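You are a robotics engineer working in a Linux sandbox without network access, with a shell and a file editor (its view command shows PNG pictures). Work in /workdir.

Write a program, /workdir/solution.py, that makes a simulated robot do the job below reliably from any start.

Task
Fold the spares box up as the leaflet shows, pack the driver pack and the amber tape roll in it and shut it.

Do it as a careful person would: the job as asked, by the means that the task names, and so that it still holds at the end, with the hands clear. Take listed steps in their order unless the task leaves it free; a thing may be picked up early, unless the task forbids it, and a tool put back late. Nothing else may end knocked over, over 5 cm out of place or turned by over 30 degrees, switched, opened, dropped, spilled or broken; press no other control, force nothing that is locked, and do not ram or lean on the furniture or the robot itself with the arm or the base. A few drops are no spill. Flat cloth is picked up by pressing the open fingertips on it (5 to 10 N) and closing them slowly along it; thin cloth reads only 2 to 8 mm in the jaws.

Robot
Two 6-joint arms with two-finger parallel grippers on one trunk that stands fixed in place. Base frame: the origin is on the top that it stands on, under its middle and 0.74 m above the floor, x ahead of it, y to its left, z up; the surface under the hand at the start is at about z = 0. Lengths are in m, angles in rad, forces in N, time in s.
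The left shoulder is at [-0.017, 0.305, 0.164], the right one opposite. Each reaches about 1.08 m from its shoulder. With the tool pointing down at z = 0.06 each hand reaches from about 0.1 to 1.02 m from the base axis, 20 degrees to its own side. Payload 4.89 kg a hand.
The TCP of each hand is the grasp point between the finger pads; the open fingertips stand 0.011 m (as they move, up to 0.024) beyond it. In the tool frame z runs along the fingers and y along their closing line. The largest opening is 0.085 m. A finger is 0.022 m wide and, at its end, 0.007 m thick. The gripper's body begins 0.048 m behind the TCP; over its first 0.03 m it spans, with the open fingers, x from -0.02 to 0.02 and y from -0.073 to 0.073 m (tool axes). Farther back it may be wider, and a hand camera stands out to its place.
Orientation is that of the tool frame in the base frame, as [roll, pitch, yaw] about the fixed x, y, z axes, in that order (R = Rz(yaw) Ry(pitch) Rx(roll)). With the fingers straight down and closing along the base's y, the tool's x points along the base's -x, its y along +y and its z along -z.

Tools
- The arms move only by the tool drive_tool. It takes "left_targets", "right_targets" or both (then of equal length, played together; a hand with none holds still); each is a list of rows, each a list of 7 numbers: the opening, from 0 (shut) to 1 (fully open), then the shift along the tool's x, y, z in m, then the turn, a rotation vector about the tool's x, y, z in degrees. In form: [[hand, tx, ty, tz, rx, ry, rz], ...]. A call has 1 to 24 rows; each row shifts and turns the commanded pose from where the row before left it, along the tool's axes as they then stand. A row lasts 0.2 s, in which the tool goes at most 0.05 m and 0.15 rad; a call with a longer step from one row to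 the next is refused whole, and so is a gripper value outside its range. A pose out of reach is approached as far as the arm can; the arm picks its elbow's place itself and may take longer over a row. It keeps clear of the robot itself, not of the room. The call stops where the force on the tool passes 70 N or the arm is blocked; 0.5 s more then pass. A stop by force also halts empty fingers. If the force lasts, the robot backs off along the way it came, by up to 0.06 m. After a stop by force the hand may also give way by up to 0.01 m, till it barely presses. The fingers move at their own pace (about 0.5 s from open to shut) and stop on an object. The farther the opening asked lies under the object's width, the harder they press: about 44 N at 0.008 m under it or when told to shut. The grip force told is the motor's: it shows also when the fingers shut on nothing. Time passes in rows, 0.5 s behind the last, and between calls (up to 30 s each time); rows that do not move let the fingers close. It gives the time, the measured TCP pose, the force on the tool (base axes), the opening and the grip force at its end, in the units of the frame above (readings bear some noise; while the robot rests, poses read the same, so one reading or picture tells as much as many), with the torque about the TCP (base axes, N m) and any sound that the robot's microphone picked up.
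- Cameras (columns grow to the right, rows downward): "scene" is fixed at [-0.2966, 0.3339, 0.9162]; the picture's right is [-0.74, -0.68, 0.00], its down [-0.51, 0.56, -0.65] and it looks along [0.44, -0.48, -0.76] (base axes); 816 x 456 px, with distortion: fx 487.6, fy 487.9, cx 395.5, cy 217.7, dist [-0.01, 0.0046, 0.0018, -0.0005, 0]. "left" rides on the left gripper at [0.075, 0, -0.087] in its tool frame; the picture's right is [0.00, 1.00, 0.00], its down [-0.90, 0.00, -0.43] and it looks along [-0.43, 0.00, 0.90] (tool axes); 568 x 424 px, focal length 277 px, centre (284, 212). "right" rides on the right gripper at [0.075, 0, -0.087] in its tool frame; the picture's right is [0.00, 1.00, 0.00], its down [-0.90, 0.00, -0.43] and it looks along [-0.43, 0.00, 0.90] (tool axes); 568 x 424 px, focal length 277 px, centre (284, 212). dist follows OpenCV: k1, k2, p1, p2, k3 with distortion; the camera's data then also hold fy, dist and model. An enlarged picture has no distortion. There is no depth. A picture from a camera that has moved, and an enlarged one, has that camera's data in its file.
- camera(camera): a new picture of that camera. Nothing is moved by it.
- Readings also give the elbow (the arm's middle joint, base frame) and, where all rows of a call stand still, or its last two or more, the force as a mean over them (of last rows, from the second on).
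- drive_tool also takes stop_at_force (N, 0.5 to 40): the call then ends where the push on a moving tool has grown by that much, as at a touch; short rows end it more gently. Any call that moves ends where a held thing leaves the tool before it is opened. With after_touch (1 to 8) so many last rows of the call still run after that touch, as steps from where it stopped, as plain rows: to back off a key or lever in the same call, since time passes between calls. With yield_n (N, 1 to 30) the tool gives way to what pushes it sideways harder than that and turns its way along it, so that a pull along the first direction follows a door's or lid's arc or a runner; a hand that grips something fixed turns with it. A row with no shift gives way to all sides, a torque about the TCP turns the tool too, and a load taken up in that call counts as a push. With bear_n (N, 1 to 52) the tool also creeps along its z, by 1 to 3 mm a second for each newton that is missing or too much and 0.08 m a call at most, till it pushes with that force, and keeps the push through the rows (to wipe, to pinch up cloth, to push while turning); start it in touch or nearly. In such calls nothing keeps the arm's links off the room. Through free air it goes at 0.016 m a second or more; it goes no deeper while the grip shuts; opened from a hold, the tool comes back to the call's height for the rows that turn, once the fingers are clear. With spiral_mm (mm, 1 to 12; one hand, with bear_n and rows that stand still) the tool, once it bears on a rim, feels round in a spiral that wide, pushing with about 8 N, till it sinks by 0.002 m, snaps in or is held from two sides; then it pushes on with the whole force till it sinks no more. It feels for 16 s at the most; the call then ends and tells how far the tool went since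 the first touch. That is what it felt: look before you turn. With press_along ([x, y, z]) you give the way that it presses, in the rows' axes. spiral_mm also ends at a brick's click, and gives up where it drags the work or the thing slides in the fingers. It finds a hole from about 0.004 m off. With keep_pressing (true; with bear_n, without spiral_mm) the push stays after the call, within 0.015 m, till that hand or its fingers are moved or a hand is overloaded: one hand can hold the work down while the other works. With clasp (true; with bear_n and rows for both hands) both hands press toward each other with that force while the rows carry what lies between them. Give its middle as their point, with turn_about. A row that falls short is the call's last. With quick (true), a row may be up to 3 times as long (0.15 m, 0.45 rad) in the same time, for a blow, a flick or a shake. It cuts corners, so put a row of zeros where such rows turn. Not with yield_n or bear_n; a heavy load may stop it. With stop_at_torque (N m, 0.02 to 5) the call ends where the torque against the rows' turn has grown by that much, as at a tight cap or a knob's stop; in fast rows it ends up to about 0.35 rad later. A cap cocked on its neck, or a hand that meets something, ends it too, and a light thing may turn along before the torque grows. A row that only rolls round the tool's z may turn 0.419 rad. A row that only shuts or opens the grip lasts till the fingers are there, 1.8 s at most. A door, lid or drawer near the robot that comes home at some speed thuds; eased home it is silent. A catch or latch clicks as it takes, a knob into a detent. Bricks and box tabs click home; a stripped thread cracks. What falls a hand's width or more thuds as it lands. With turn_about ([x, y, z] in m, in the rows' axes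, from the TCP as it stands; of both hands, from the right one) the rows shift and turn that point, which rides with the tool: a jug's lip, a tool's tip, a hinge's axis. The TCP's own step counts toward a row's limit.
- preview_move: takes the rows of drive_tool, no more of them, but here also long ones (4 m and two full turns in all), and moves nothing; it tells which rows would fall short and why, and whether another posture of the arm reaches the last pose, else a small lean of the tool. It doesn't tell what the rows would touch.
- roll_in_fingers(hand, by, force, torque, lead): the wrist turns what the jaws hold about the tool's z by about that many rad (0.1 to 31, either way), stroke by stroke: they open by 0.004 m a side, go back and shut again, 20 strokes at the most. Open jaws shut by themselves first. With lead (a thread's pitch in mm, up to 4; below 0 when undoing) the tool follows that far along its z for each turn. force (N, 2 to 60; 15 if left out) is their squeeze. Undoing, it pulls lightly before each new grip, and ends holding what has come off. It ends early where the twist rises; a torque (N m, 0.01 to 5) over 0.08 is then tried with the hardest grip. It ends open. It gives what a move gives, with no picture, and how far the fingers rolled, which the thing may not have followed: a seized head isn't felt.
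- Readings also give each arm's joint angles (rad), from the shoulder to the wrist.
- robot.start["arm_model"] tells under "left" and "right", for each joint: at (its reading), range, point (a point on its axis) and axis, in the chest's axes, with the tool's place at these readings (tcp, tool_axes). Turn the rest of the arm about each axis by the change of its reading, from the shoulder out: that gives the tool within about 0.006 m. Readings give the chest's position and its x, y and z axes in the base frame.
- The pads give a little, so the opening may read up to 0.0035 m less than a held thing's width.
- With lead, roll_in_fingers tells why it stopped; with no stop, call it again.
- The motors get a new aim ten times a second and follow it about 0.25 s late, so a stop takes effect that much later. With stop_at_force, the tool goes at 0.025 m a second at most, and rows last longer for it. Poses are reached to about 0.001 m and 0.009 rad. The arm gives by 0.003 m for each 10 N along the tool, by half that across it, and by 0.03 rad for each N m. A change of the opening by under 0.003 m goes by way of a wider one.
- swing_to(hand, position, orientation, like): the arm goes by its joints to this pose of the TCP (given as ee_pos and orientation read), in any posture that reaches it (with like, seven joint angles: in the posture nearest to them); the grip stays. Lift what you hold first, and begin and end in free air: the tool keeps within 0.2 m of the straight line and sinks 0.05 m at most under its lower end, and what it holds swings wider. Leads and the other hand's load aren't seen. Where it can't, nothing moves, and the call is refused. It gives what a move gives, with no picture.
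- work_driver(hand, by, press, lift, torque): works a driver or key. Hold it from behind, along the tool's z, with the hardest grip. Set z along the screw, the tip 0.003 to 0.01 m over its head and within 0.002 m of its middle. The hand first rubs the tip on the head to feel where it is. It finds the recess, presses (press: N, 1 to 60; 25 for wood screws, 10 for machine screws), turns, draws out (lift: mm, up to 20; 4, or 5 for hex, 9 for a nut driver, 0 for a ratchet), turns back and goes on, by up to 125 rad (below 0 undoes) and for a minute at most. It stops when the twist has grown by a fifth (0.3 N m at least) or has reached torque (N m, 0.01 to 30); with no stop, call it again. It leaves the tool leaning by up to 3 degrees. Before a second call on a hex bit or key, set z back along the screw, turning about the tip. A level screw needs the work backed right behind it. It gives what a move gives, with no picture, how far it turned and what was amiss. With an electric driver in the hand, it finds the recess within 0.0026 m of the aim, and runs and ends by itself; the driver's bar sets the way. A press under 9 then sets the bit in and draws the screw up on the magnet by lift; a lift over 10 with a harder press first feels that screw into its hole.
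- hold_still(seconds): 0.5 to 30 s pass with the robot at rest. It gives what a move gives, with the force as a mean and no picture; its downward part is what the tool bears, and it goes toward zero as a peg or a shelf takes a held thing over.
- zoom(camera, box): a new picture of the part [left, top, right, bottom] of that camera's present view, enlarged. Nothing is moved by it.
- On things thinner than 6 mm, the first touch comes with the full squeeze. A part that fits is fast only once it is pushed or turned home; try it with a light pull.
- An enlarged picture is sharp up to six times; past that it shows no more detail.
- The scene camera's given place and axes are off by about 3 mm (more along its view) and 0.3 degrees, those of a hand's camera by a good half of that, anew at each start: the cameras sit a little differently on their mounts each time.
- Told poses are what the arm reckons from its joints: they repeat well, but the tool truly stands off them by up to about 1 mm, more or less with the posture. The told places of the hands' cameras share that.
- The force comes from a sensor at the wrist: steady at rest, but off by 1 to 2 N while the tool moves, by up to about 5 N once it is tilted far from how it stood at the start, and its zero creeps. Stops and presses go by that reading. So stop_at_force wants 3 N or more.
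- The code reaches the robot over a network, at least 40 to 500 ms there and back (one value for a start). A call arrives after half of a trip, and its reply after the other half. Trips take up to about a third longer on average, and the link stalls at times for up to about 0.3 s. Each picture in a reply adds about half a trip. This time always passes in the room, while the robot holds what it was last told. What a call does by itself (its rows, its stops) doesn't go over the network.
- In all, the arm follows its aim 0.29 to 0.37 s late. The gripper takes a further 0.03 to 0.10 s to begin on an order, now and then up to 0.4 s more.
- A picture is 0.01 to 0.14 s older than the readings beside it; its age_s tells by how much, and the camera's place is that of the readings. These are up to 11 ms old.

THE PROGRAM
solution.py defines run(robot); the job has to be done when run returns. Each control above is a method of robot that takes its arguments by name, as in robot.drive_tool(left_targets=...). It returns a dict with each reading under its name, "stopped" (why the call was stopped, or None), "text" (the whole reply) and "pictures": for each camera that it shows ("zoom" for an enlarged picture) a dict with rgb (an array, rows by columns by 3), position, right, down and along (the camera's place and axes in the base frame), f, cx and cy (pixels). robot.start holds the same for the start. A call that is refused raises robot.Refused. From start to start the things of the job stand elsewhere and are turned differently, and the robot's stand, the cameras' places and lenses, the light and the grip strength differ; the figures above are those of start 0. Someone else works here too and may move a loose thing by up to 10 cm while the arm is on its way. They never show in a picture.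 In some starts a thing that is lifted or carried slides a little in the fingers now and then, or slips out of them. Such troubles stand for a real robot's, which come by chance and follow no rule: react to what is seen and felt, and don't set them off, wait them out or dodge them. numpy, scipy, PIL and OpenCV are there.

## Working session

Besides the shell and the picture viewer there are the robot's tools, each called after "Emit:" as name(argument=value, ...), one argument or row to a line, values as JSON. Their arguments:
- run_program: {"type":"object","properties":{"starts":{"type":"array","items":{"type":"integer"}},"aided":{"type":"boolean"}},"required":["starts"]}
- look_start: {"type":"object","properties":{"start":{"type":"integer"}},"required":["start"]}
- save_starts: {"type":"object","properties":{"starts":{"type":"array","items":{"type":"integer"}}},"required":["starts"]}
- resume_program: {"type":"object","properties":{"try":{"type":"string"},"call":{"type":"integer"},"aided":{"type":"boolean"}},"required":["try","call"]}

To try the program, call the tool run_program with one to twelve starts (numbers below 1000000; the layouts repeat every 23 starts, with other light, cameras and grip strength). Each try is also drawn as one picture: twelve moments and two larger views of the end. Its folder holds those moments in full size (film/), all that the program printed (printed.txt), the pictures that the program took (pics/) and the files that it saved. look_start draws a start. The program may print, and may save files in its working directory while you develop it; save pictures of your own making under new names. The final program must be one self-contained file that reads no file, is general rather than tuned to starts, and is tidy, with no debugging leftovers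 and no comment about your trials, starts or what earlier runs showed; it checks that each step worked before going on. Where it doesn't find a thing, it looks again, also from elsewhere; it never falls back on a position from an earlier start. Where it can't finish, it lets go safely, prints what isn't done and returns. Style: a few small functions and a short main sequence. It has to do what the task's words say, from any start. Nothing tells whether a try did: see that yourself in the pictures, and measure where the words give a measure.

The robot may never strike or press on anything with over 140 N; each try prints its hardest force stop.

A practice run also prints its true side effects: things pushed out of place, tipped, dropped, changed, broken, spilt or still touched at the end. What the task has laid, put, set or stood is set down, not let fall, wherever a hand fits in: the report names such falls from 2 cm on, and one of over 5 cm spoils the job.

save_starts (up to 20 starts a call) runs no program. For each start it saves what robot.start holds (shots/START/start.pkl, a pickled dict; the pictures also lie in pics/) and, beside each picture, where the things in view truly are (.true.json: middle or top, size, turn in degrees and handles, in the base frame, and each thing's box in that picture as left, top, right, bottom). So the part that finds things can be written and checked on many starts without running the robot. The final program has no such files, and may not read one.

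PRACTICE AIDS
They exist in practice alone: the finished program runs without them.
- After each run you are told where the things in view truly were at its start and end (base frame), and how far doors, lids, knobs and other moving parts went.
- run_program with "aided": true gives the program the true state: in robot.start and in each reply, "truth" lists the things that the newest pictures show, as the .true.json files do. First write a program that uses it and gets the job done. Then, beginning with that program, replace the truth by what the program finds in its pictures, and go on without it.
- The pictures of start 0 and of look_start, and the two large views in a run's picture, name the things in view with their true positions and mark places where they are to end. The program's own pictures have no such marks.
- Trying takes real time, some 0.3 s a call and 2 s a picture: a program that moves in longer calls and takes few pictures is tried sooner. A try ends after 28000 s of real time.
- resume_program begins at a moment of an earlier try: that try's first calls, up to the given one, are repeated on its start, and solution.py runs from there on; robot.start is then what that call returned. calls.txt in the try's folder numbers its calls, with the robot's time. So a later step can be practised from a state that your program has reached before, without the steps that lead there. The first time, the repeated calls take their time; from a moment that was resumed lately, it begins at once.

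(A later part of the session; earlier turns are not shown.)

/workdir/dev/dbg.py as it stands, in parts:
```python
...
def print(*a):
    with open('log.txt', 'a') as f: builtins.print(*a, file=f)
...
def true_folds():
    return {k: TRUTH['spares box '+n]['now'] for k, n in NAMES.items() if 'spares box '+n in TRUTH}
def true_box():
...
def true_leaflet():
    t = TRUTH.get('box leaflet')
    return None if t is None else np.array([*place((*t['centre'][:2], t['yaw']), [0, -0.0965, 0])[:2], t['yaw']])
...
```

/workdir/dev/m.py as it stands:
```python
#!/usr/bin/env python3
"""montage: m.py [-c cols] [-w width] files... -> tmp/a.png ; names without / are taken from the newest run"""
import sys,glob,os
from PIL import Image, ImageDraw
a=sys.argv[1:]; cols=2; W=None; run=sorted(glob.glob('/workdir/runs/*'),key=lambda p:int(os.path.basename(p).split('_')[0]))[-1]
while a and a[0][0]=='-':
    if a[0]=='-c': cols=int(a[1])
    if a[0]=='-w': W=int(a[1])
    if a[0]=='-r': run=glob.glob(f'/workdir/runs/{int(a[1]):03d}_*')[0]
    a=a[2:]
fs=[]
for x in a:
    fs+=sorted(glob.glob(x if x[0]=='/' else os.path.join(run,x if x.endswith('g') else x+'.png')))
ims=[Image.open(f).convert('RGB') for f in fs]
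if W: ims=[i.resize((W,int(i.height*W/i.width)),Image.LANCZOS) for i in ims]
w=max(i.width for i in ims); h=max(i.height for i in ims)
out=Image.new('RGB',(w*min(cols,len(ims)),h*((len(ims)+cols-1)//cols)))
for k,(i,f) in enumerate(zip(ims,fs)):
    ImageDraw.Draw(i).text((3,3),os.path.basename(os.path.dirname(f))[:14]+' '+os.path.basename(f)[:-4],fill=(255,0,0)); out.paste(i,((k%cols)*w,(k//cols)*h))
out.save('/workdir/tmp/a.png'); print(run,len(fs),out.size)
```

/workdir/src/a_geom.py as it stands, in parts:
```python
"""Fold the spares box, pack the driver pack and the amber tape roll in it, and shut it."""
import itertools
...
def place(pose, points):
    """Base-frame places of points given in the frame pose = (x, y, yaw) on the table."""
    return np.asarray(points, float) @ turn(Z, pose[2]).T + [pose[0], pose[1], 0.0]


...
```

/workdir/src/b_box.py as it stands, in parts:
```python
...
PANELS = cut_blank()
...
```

```bash
cd /workdir && dev/l | cut -c1-170| grep -v "^left_\|^right_\|^chest"; python3 dev/m.py -c 2 -w 600 b c z
```

```text
## /workdir/runs/042_start4
   <> 0.29 0.076 179.0  S-=89 S+=89 BE-=90 BE+=90 FR=89 RIM=90 BK=90 LID=54 W-=93 W+=89 FL=68
   <> 0.29 0.076 179.0  
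   <> 0.29 0.076 179.0  
[0] t=610 L e=-0.2,0.4,0.2 F=-0.9,-0.6,-1.1 R e=1.4,2.7,1.0 F=0.1,1.1,4.5
   <> 0.29 0.076 179.0  
[1] t=612 L e=-0.1,0.5,0.1 F=-0.6,-0.2,-1.0 R e=0.9,2.5,0.8 F=0.2,1.1,4.6
   <> 0.291 0.077 179.0  LID=62
[2] t=616 L e=-0.1,-0.0,-0.3 F=-0.8,-1.2,0.0 R e=1.1,2.6,0.7 F=0.3,1.5,3.8
   <> 0.29 0.076 179.0  LID=63 FL=97
[3] t=618 L e=-0.2,-0.1,-0.4 F=-0.9,-1.4,-0.1 R e=0.8,2.9,2.0 F=-0.2,2.7,7.1
   <> 0.291 0.077 179.0  FE+=90 LID=69 FL=103
[4] t=620 L e=-0.1,-0.3,-0.7 F=-1.3,-2.8,-1.6 R e=0.9,2.8,3.5 F=-0.3,3.1,9.9
   <> 0.291 0.077 179.0  LID=78 FL=106
[5] t=623 L e=0.6,-0.3,0.0 F=-0.8,-0.8,-0.8 R e=1.0,2.2,1.4 F=-1.5,0.8,6.0
   <> 0.291 0.077 179.0  LID=81 FL=96
[6] t=627 L e=-0.5,0.4,0.5 F=-0.6,-0.2,-0.5 R e=1.3,2.3,0.9 F=-0.9,0.9,4.9
   <> 0.291 0.077 179.0  IN=89 LID=82
[7] t=628 L e=0.1,0.7,0.4 F=-0.5,-0.7,0.0 R e=1.5,2.1,0.6 F=-0.1,1.3,3.6
   <> 0.29 0.077 179.0  BK=89 LID=89 FL=90
[8] t=630 L e=-0.5,0.6,0.7 F=-0.9,-0.1,0.2 R e=1.5,2.1,0.6 F=-0.0,1.4,3.1
   <> 0.29 0.077 179.0  LID=92 FL=88
[9] t=631 L e=-0.7,0.2,1.7 F=-0.1,-1.1,3.3 R e=1.5,2.1,0.6 F=0.2,1.3,3.0
   <> 0.29 0.077 179.0  LID=94 FL=86
[10] t=633 L e=-0.7,0.3,1.7 F=0.1,-1.0,3.7 R e=1.1,2.3,0.2 F=0.9,0.7,2.8
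   <> 0.29 0.077 179.0  
[11] t=638 L e=0.1,0.6,0.9 F=-0.6,-1.0,-1.3 R e=1.0,2.2,0.1 F=-0.0,0.8,2.3
   <> 0.29 0.077 179.0  BK=88
   <> 0.29 0.077 179.0  S-=90 S+=90 FE+=90 BE-=90? BE+=90 FR=89 RIM=90 IN=89? BK=88 LID=94 W-=93 W+=89 FL=86
   <> 0.29 0.077 179.0  S-=90 S+=90 FE+=90 BE-=90? BE+=90 FR=89 RIM=90 IN=89 BK=88 LID=94 W-=93 W+=89 FL=86
/workdir/runs/042_start4 3 (1200, 666)
```

View /workdir/tmp/a.png

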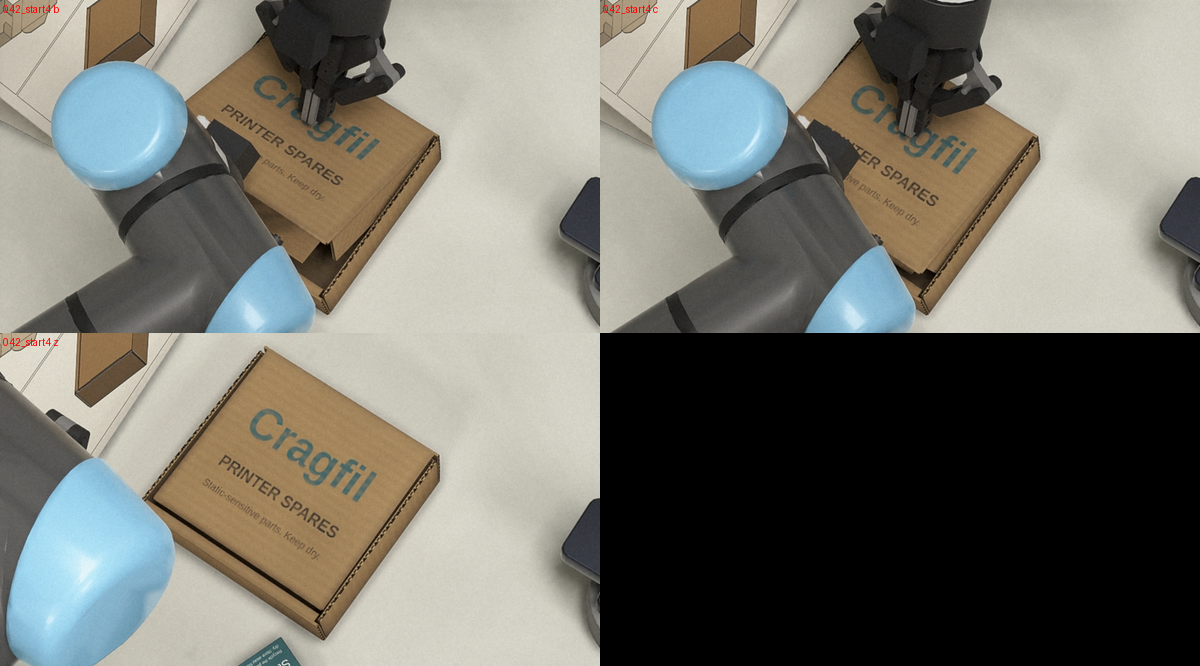

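```bash
cd /workdir && for r in 020 021; do echo "## $r"; grep -A1 "^\[" runs/${r}_start4/log.txt | grep -v "^--" | paste - - | sed 's/t=[0-9]* //; s/ e=[^ ]*//g; s/  */ /g' | cut -c1-150 | tail -22; done; cat runs/023_start4/log.txt | cut -c1-150 | head -20; cat dev/e12.py; grep -l drag dev/e*.py
```

```text
## 020
[0] L F=-0.2,-0.5,0.2	 <> 0.245 -0.038 159.0 S+=87 BE+=72
[1] L F=0.3,-7.3,5.3	 <> 0.245 -0.04 159.0 RIM=13 IN=48
[2] L F=-0.3,-0.1,-0.4	 <> 0.245 -0.039 159.0 RIM=2 IN=21
[3] L F=-0.5,-2.1,0.2	 <> 0.245 -0.039 159.0 S+=86 FE-=88 FE+=89 BE+=70 FR=86 RIM=8 IN=34
[4] L F=1.7,-4.3,7.2	 <> 0.245 -0.039 159.0 S-=78 FE-=93 FE+=91 FR=91 RIM=11 IN=76
[5] L F=4.9,2.5,29.8	 <> 0.245 -0.039 159.0 S-=79 FE+=96 RIM=7 IN=92
[6] L F=7.4,2.4,28.4	 <> 0.245 -0.039 159.0 S-=81 FE-=90 FE+=90 RIM=14 IN=103
[7] L F=-0.3,-0.6,-0.2	 <> 0.245 -0.039 159.0 FE-=80 FE+=84 FR=50 RIM=4 IN=53
[8] L F=-1.3,-0.5,-0.6	 <> 0.245 -0.039 159.0 
[9] L F=-1.3,-1.3,0.4	 <> 0.245 -0.039 159.0 S-=80 FE-=90 FE+=90 FR=90 RIM=7 IN=73
[10] L F=-0.2,-1.1,3.6 stopped in row 4 (left hand): the held thing left the tool; the commanded pose is now the measured one	 <> 0.245 -0.039 159.0 R
[11] L F=4.6,-2.1,27.7	 <> 0.245 -0.039 159.0 S-=83 RIM=18 IN=108
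[12] L F=3.4,7.0,27.0	 <> 0.245 -0.039 159.0 S-=84 RIM=30 IN=113
[13] L F=-0.5,2.3,1.7	 <> 0.245 -0.038 159.0 S-=88 S+=88 RIM=51 IN=121
[14] L F=0.1,-2.0,0.6	 <> 0.245 -0.04 160.0 RIM=58
[15] L F=-0.2,0.7,1.0	 <> 0.245 -0.039 160.0 RIM=47 IN=113
[16] L F=-0.4,-0.8,-0.4	 <> 0.247 -0.033 160.0 S-=84 S+=86 FE-=82 FE+=84 BE+=67 FR=51 RIM=29 IN=70
## 021
[1] L F=0.9,-0.2,0.1 R F=5.2,6.9,34.8	 <apex> 0.252 -0.042 161.0 S+=92
[1] L F=-5.5,-0.7,-0.3 R F=6.6,5.5,36.5	 <apex> 0.252 -0.041 161.0 S-=92
[0] L F=-0.8,-0.7,0.1	 <> 0.252 -0.041 161.0 
[1] L F=2.2,-10.1,6.9	 <> 0.252 -0.042 161.0 RIM=39 IN=16
[2] L F=-0.7,-0.2,0.1	 <> 0.252 -0.042 161.0 RIM=16 IN=3
[3] L F=-0.2,-3.2,2.3	 <> 0.252 -0.042 161.0 S-=79 S+=79 FE-=80 FE+=80 FR=56 RIM=74 IN=14
[4] L F=1.9,-1.9,5.9	 <> 0.252 -0.042 161.0 FE-=89 FE+=89 FR=72 RIM=71 IN=12
[5] L F=1.4,-1.0,10.0	 <> 0.252 -0.042 161.0 S-=83 S+=82 FE-=94 FE+=94 RIM=78 IN=15
[6] L F=0.8,-1.0,10.6	 <> 0.252 -0.042 161.0 S-=90 S+=90 FE-=89 FE+=90 FR=71 RIM=92
[7] L F=4.1,-0.1,23.8	 <> 0.252 -0.042 161.0 RIM=90 IN=19
[8] L F=7.1,-0.9,34.5	 <> 0.252 -0.041 161.0 FR=73 RIM=73 IN=43
[9] L F=-0.1,-0.6,-0.5	 <> 0.252 -0.041 161.0 S-=84 S+=84 FE-=79 FE+=79 FR=39 RIM=49 IN=20
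[10] L F=-0.8,-0.2,-0.5	 <> 0.252 -0.041 161.0 
[11] L F=-0.2,-3.5,1.7	 <> 0.252 -0.041 161.0 S-=81 S+=80 FE-=94 FE+=95 FR=76 RIM=66 IN=25
[12] L F=-0.6,-0.8,2.3	 <> 0.252 -0.041 161.0 S-=88 S+=88 FE-=92 FE+=92 FR=89 RIM=84 IN=34
[13] L F=0.6,-2.0,3.2 stopped in row 2 (left hand): the held thing left the tool; the commanded pose is now the measured one	 <> 0.252 -0.041 161.0 S-
[14] L F=-1.1,4.4,7.0	 <> 0.252 -0.042 161.0 IN=62
[15] L F=1.2,3.6,12.1	 <> 0.254 -0.039 161.0 
[16] L F=0.4,3.7,10.3	 <> 0.254 -0.039 161.0 IN=64
[17] L F=7.7,-3.3,44.6	 <> 0.254 -0.039 161.0 RIM=96
[18] L F=-0.3,-0.4,-0.7	 <> 0.256 -0.032 161.0 1 RIM=94 IN=56
[19] L F=-0.1,-1.1,-0.8	 <> 0.257 -0.03 161.0 S-=84 S+=84 FE-=82 FE+=82 FR=50 RIM=56 IN=36
   <> 0.252 -0.041 161.0  S-=88 S+=88 FE+=90 BE-=78 BE+=76 FR=90 RIM=74 IN=105
   <> 0.252 -0.041 161.0  
   <> 0.252 -0.041 161.0  
[0] t=255 L e=-0.1,-0.1,-0.2 F=-0.3,-1.0,-0.2
   <> 0.252 -0.041 161.0  
[1] t=257 L e=-0.1,-0.2,0.1 F=-0.5,-0.4,0.0
   <> 0.252 -0.041 161.0  
[2] t=258 L e=0.1,-0.0,4.8 F=2.8,-1.7,14.0 heard: click, click
   <> 0.252 -0.041 161.0  RIM=81 IN=98
[3] t=259 L e=-0.2,1.0,9.1 F=5.5,-0.7,25.4
   <> 0.252 -0.041 161.0  FE+=91 RIM=86 IN=93
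[4] t=261 L e=-0.3,0.9,13.7 F=7.6,-0.6,36.0
   <> 0.252 -0.041 161.0  S-=89 S+=89 RIM=91 IN=88
[5] t=263 L e=0.3,-0.4,-0.4 F=-0.2,-0.8,-0.4
   <> 0.253 -0.041 161.0  FE+=90
dict_keys(['stopped', 'text', 't', 'left_ee_pos', 'left_orientation', 'left_contact_force', 'left_ft_torque', 'left_opening', 'left_grasp_force', 'lef
## back ear+ right 0.023 [-0.03   -0.04    0.0263] 0.1
[1] t=290 L e=-1.3,-0.3,11.1 F=5.1,-3.0,28.8 R e=-0.7,0.0,-0.7 F=-1.2,0.7,0.5
   <apex> 0.253 -0.042 161.0  BE+=151
   <rest> 0.253 -0.042 161.0  BE+=90
def run(robot):
    rig=begin(robot)
    for s,m in ((1,'+'),(-1,'-')):
        fold(rig,'wing'+m,fold_strokes('wing'+m,150,(-0.02,0.0)),[(-s*0.055,0.21),(-s*0.04,0.2)],{'wing'+m:150}); rig.box=true_box()
    let_go(rig)
    for h in HANDS: park(rig,h)
    closeup(rig,'z',(0,0.1,0.02),0.22); peek(rig,'right',full=True)
```

```bash
cd /workdir && cat > dev/lay.py <<'EOF'
import sys,json,glob,pickle; sys.path.insert(0,'/workdir')
import numpy as np, cv2
src=''.join(open(f).read() for f in sorted(glob.glob('/workdir/src/*.py'))); exec(compile(src,'src','exec'))
def layout(k):
    T={}
    for f in glob.glob(f'/workdir/shots/{k}/pics/*.true.json'):
        for t in json.load(open(f))['things']: T[t['name']]=t
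    g=lambda n: None if n not in T else np.array([*T[n]['centre'][:2],T[n]['yaw']],float)
    L=g('box leaflet')
    return dict(box=g('spares box'),pack=g('driver pack'),roll=g('amber tape roll'),leaflet=None if L is None else np.array([*place(L,[0,-0.0965,0])[:2],L[2]]),T=T)
S=230
def px(p): return np.round(np.c_[(0.75-np.atleast_2d(p)[:,1])*S,(0.75-np.atleast_2d(p)[:,0])*S]).astype(np.int32)
def draw(l,k='',extra=()):
    im=np.full((int(1.15*S),int(1.5*S),3),255,np.uint8)
    if l['box'] is not None:
        for n in PANELS: cv2.fillPoly(im,[px(place(l['box'],PANELS[n][3]))],(90,140,190) if n!='floor' else (50,100,150))
    for b,c in extra:
        for n in PANELS: cv2.polylines(im,[px(place(b,PANELS[n][3]))],True,c)
    for c,r in (((0.06,0.42),0.075),((0.06,-0.42),0.075),((0,0),0.05)): cv2.circle(im,tuple(px(np.array(c))[0].tolist()),int(r*S),(80,80,80),1)
    if l['leaflet'] is not None: cv2.polylines(im,[px(place(l['leaflet'],[[-.21,0,0],[.21,0,0],[.21,.195,0],[-.21,.195,0]]))],True,(0,0,255))
    if l['pack'] is not None: cv2.fillPoly(im,[px(place(l['pack'],[[-.036,-.023,0],[.036,-.023,0],[.036,.023,0],[-.036,.023,0]]))],(128,128,0))
    if l['roll'] is not None: cv2.circle(im,tuple(px(l['roll'][:2])[0].tolist()),int(.027*S),(0,140,255),-1)
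    cv2.putText(im,str(k),(5,20),0,0.6,(0,0,0)); im[0]=0; im[:,0]=0
    return im
def sheet(ims,c=6):
    ims=list(ims)+[np.zeros_like(ims[0])]*(-len(ims)%c)
    cv2.imwrite('/workdir/tmp/a.png',np.vstack([np.hstack(ims[i:i+c]) for i in range(0,len(ims),c)]))
if __name__=='__main__':
    sheet([draw(layout(k),k) for k in range(23)],5)
EOF
python3 dev/lay.py
```

```text
(no output)
```

View /workdir/tmp/a.png

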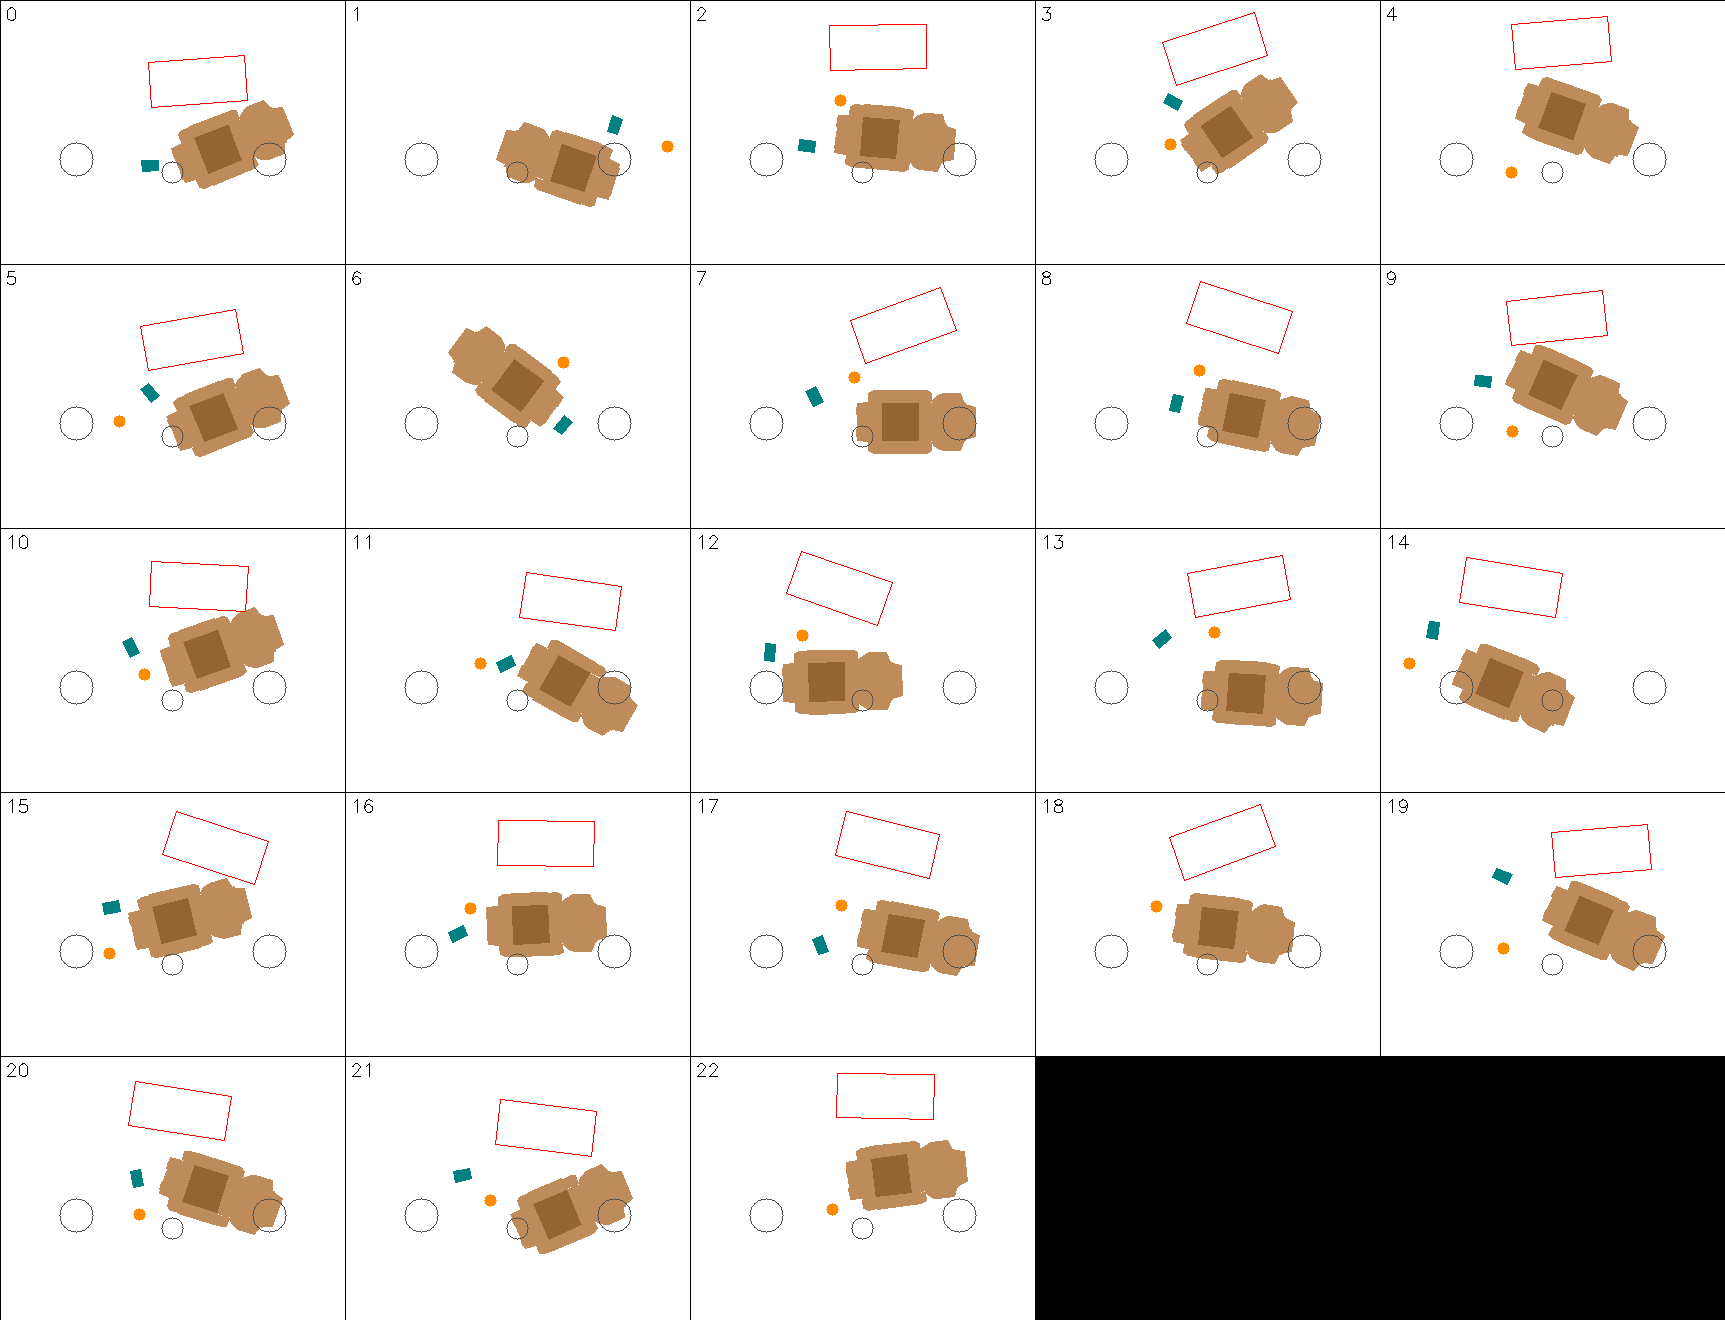

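```bash
cd /workdir && ls shots/1/pics; python3 dev/m.py -c 2 /workdir/shots/{1,6,14,21}/pics/000_scene.png; for k in 1 6 14 0; do python3 - <<EOF
import json,glob
T={}
for f in glob.glob('/workdir/shots/$k/pics/*.true.json'):
    for t in json.load(open(f))['things']: T[t['name']]=t
print($k,[(n,t['centre'],t.get('size')) for n,t in T.items() if not n.startswith('spares box')])
EOF
done
```

```text
000_left.json
000_left.png
000_left.true.json
000_right.json
000_right.png
000_right.true.json
000_scene.json
000_scene.png
000_scene.true.json
/workdir/runs/042_start4 4 (1632, 912)
1 [('driver pack', [0.207, -0.422, 0.009], [0.072, 0.046, 0.018]), ('amber tape roll', [0.115, -0.649, 0.008], [0.054, 0.054, 0.016])]
6 [('driver pack', [0.051, -0.194, 0.009], [0.072, 0.046, 0.018]), ('amber tape roll', [0.325, -0.196, 0.008], [0.054, 0.054, 0.016])]
14 [('driver pack', [0.307, 0.521, 0.009], [0.072, 0.046, 0.018]), ('amber tape roll', [0.162, 0.622, 0.008], [0.054, 0.054, 0.016]), ('box leaflet', [0.492, 0.183, 0.133], [0.42, 0.193, 0.265])]
0 [('driver pack', [0.032, 0.099, 0.009], [0.072, 0.046, 0.018]), ('box leaflet', [0.397, -0.109, 0.133], [0.42, 0.193, 0.265]), ('motor carton', [0.63, -0.74, 0.06], [0.22, 0.16, 0.12])]
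```

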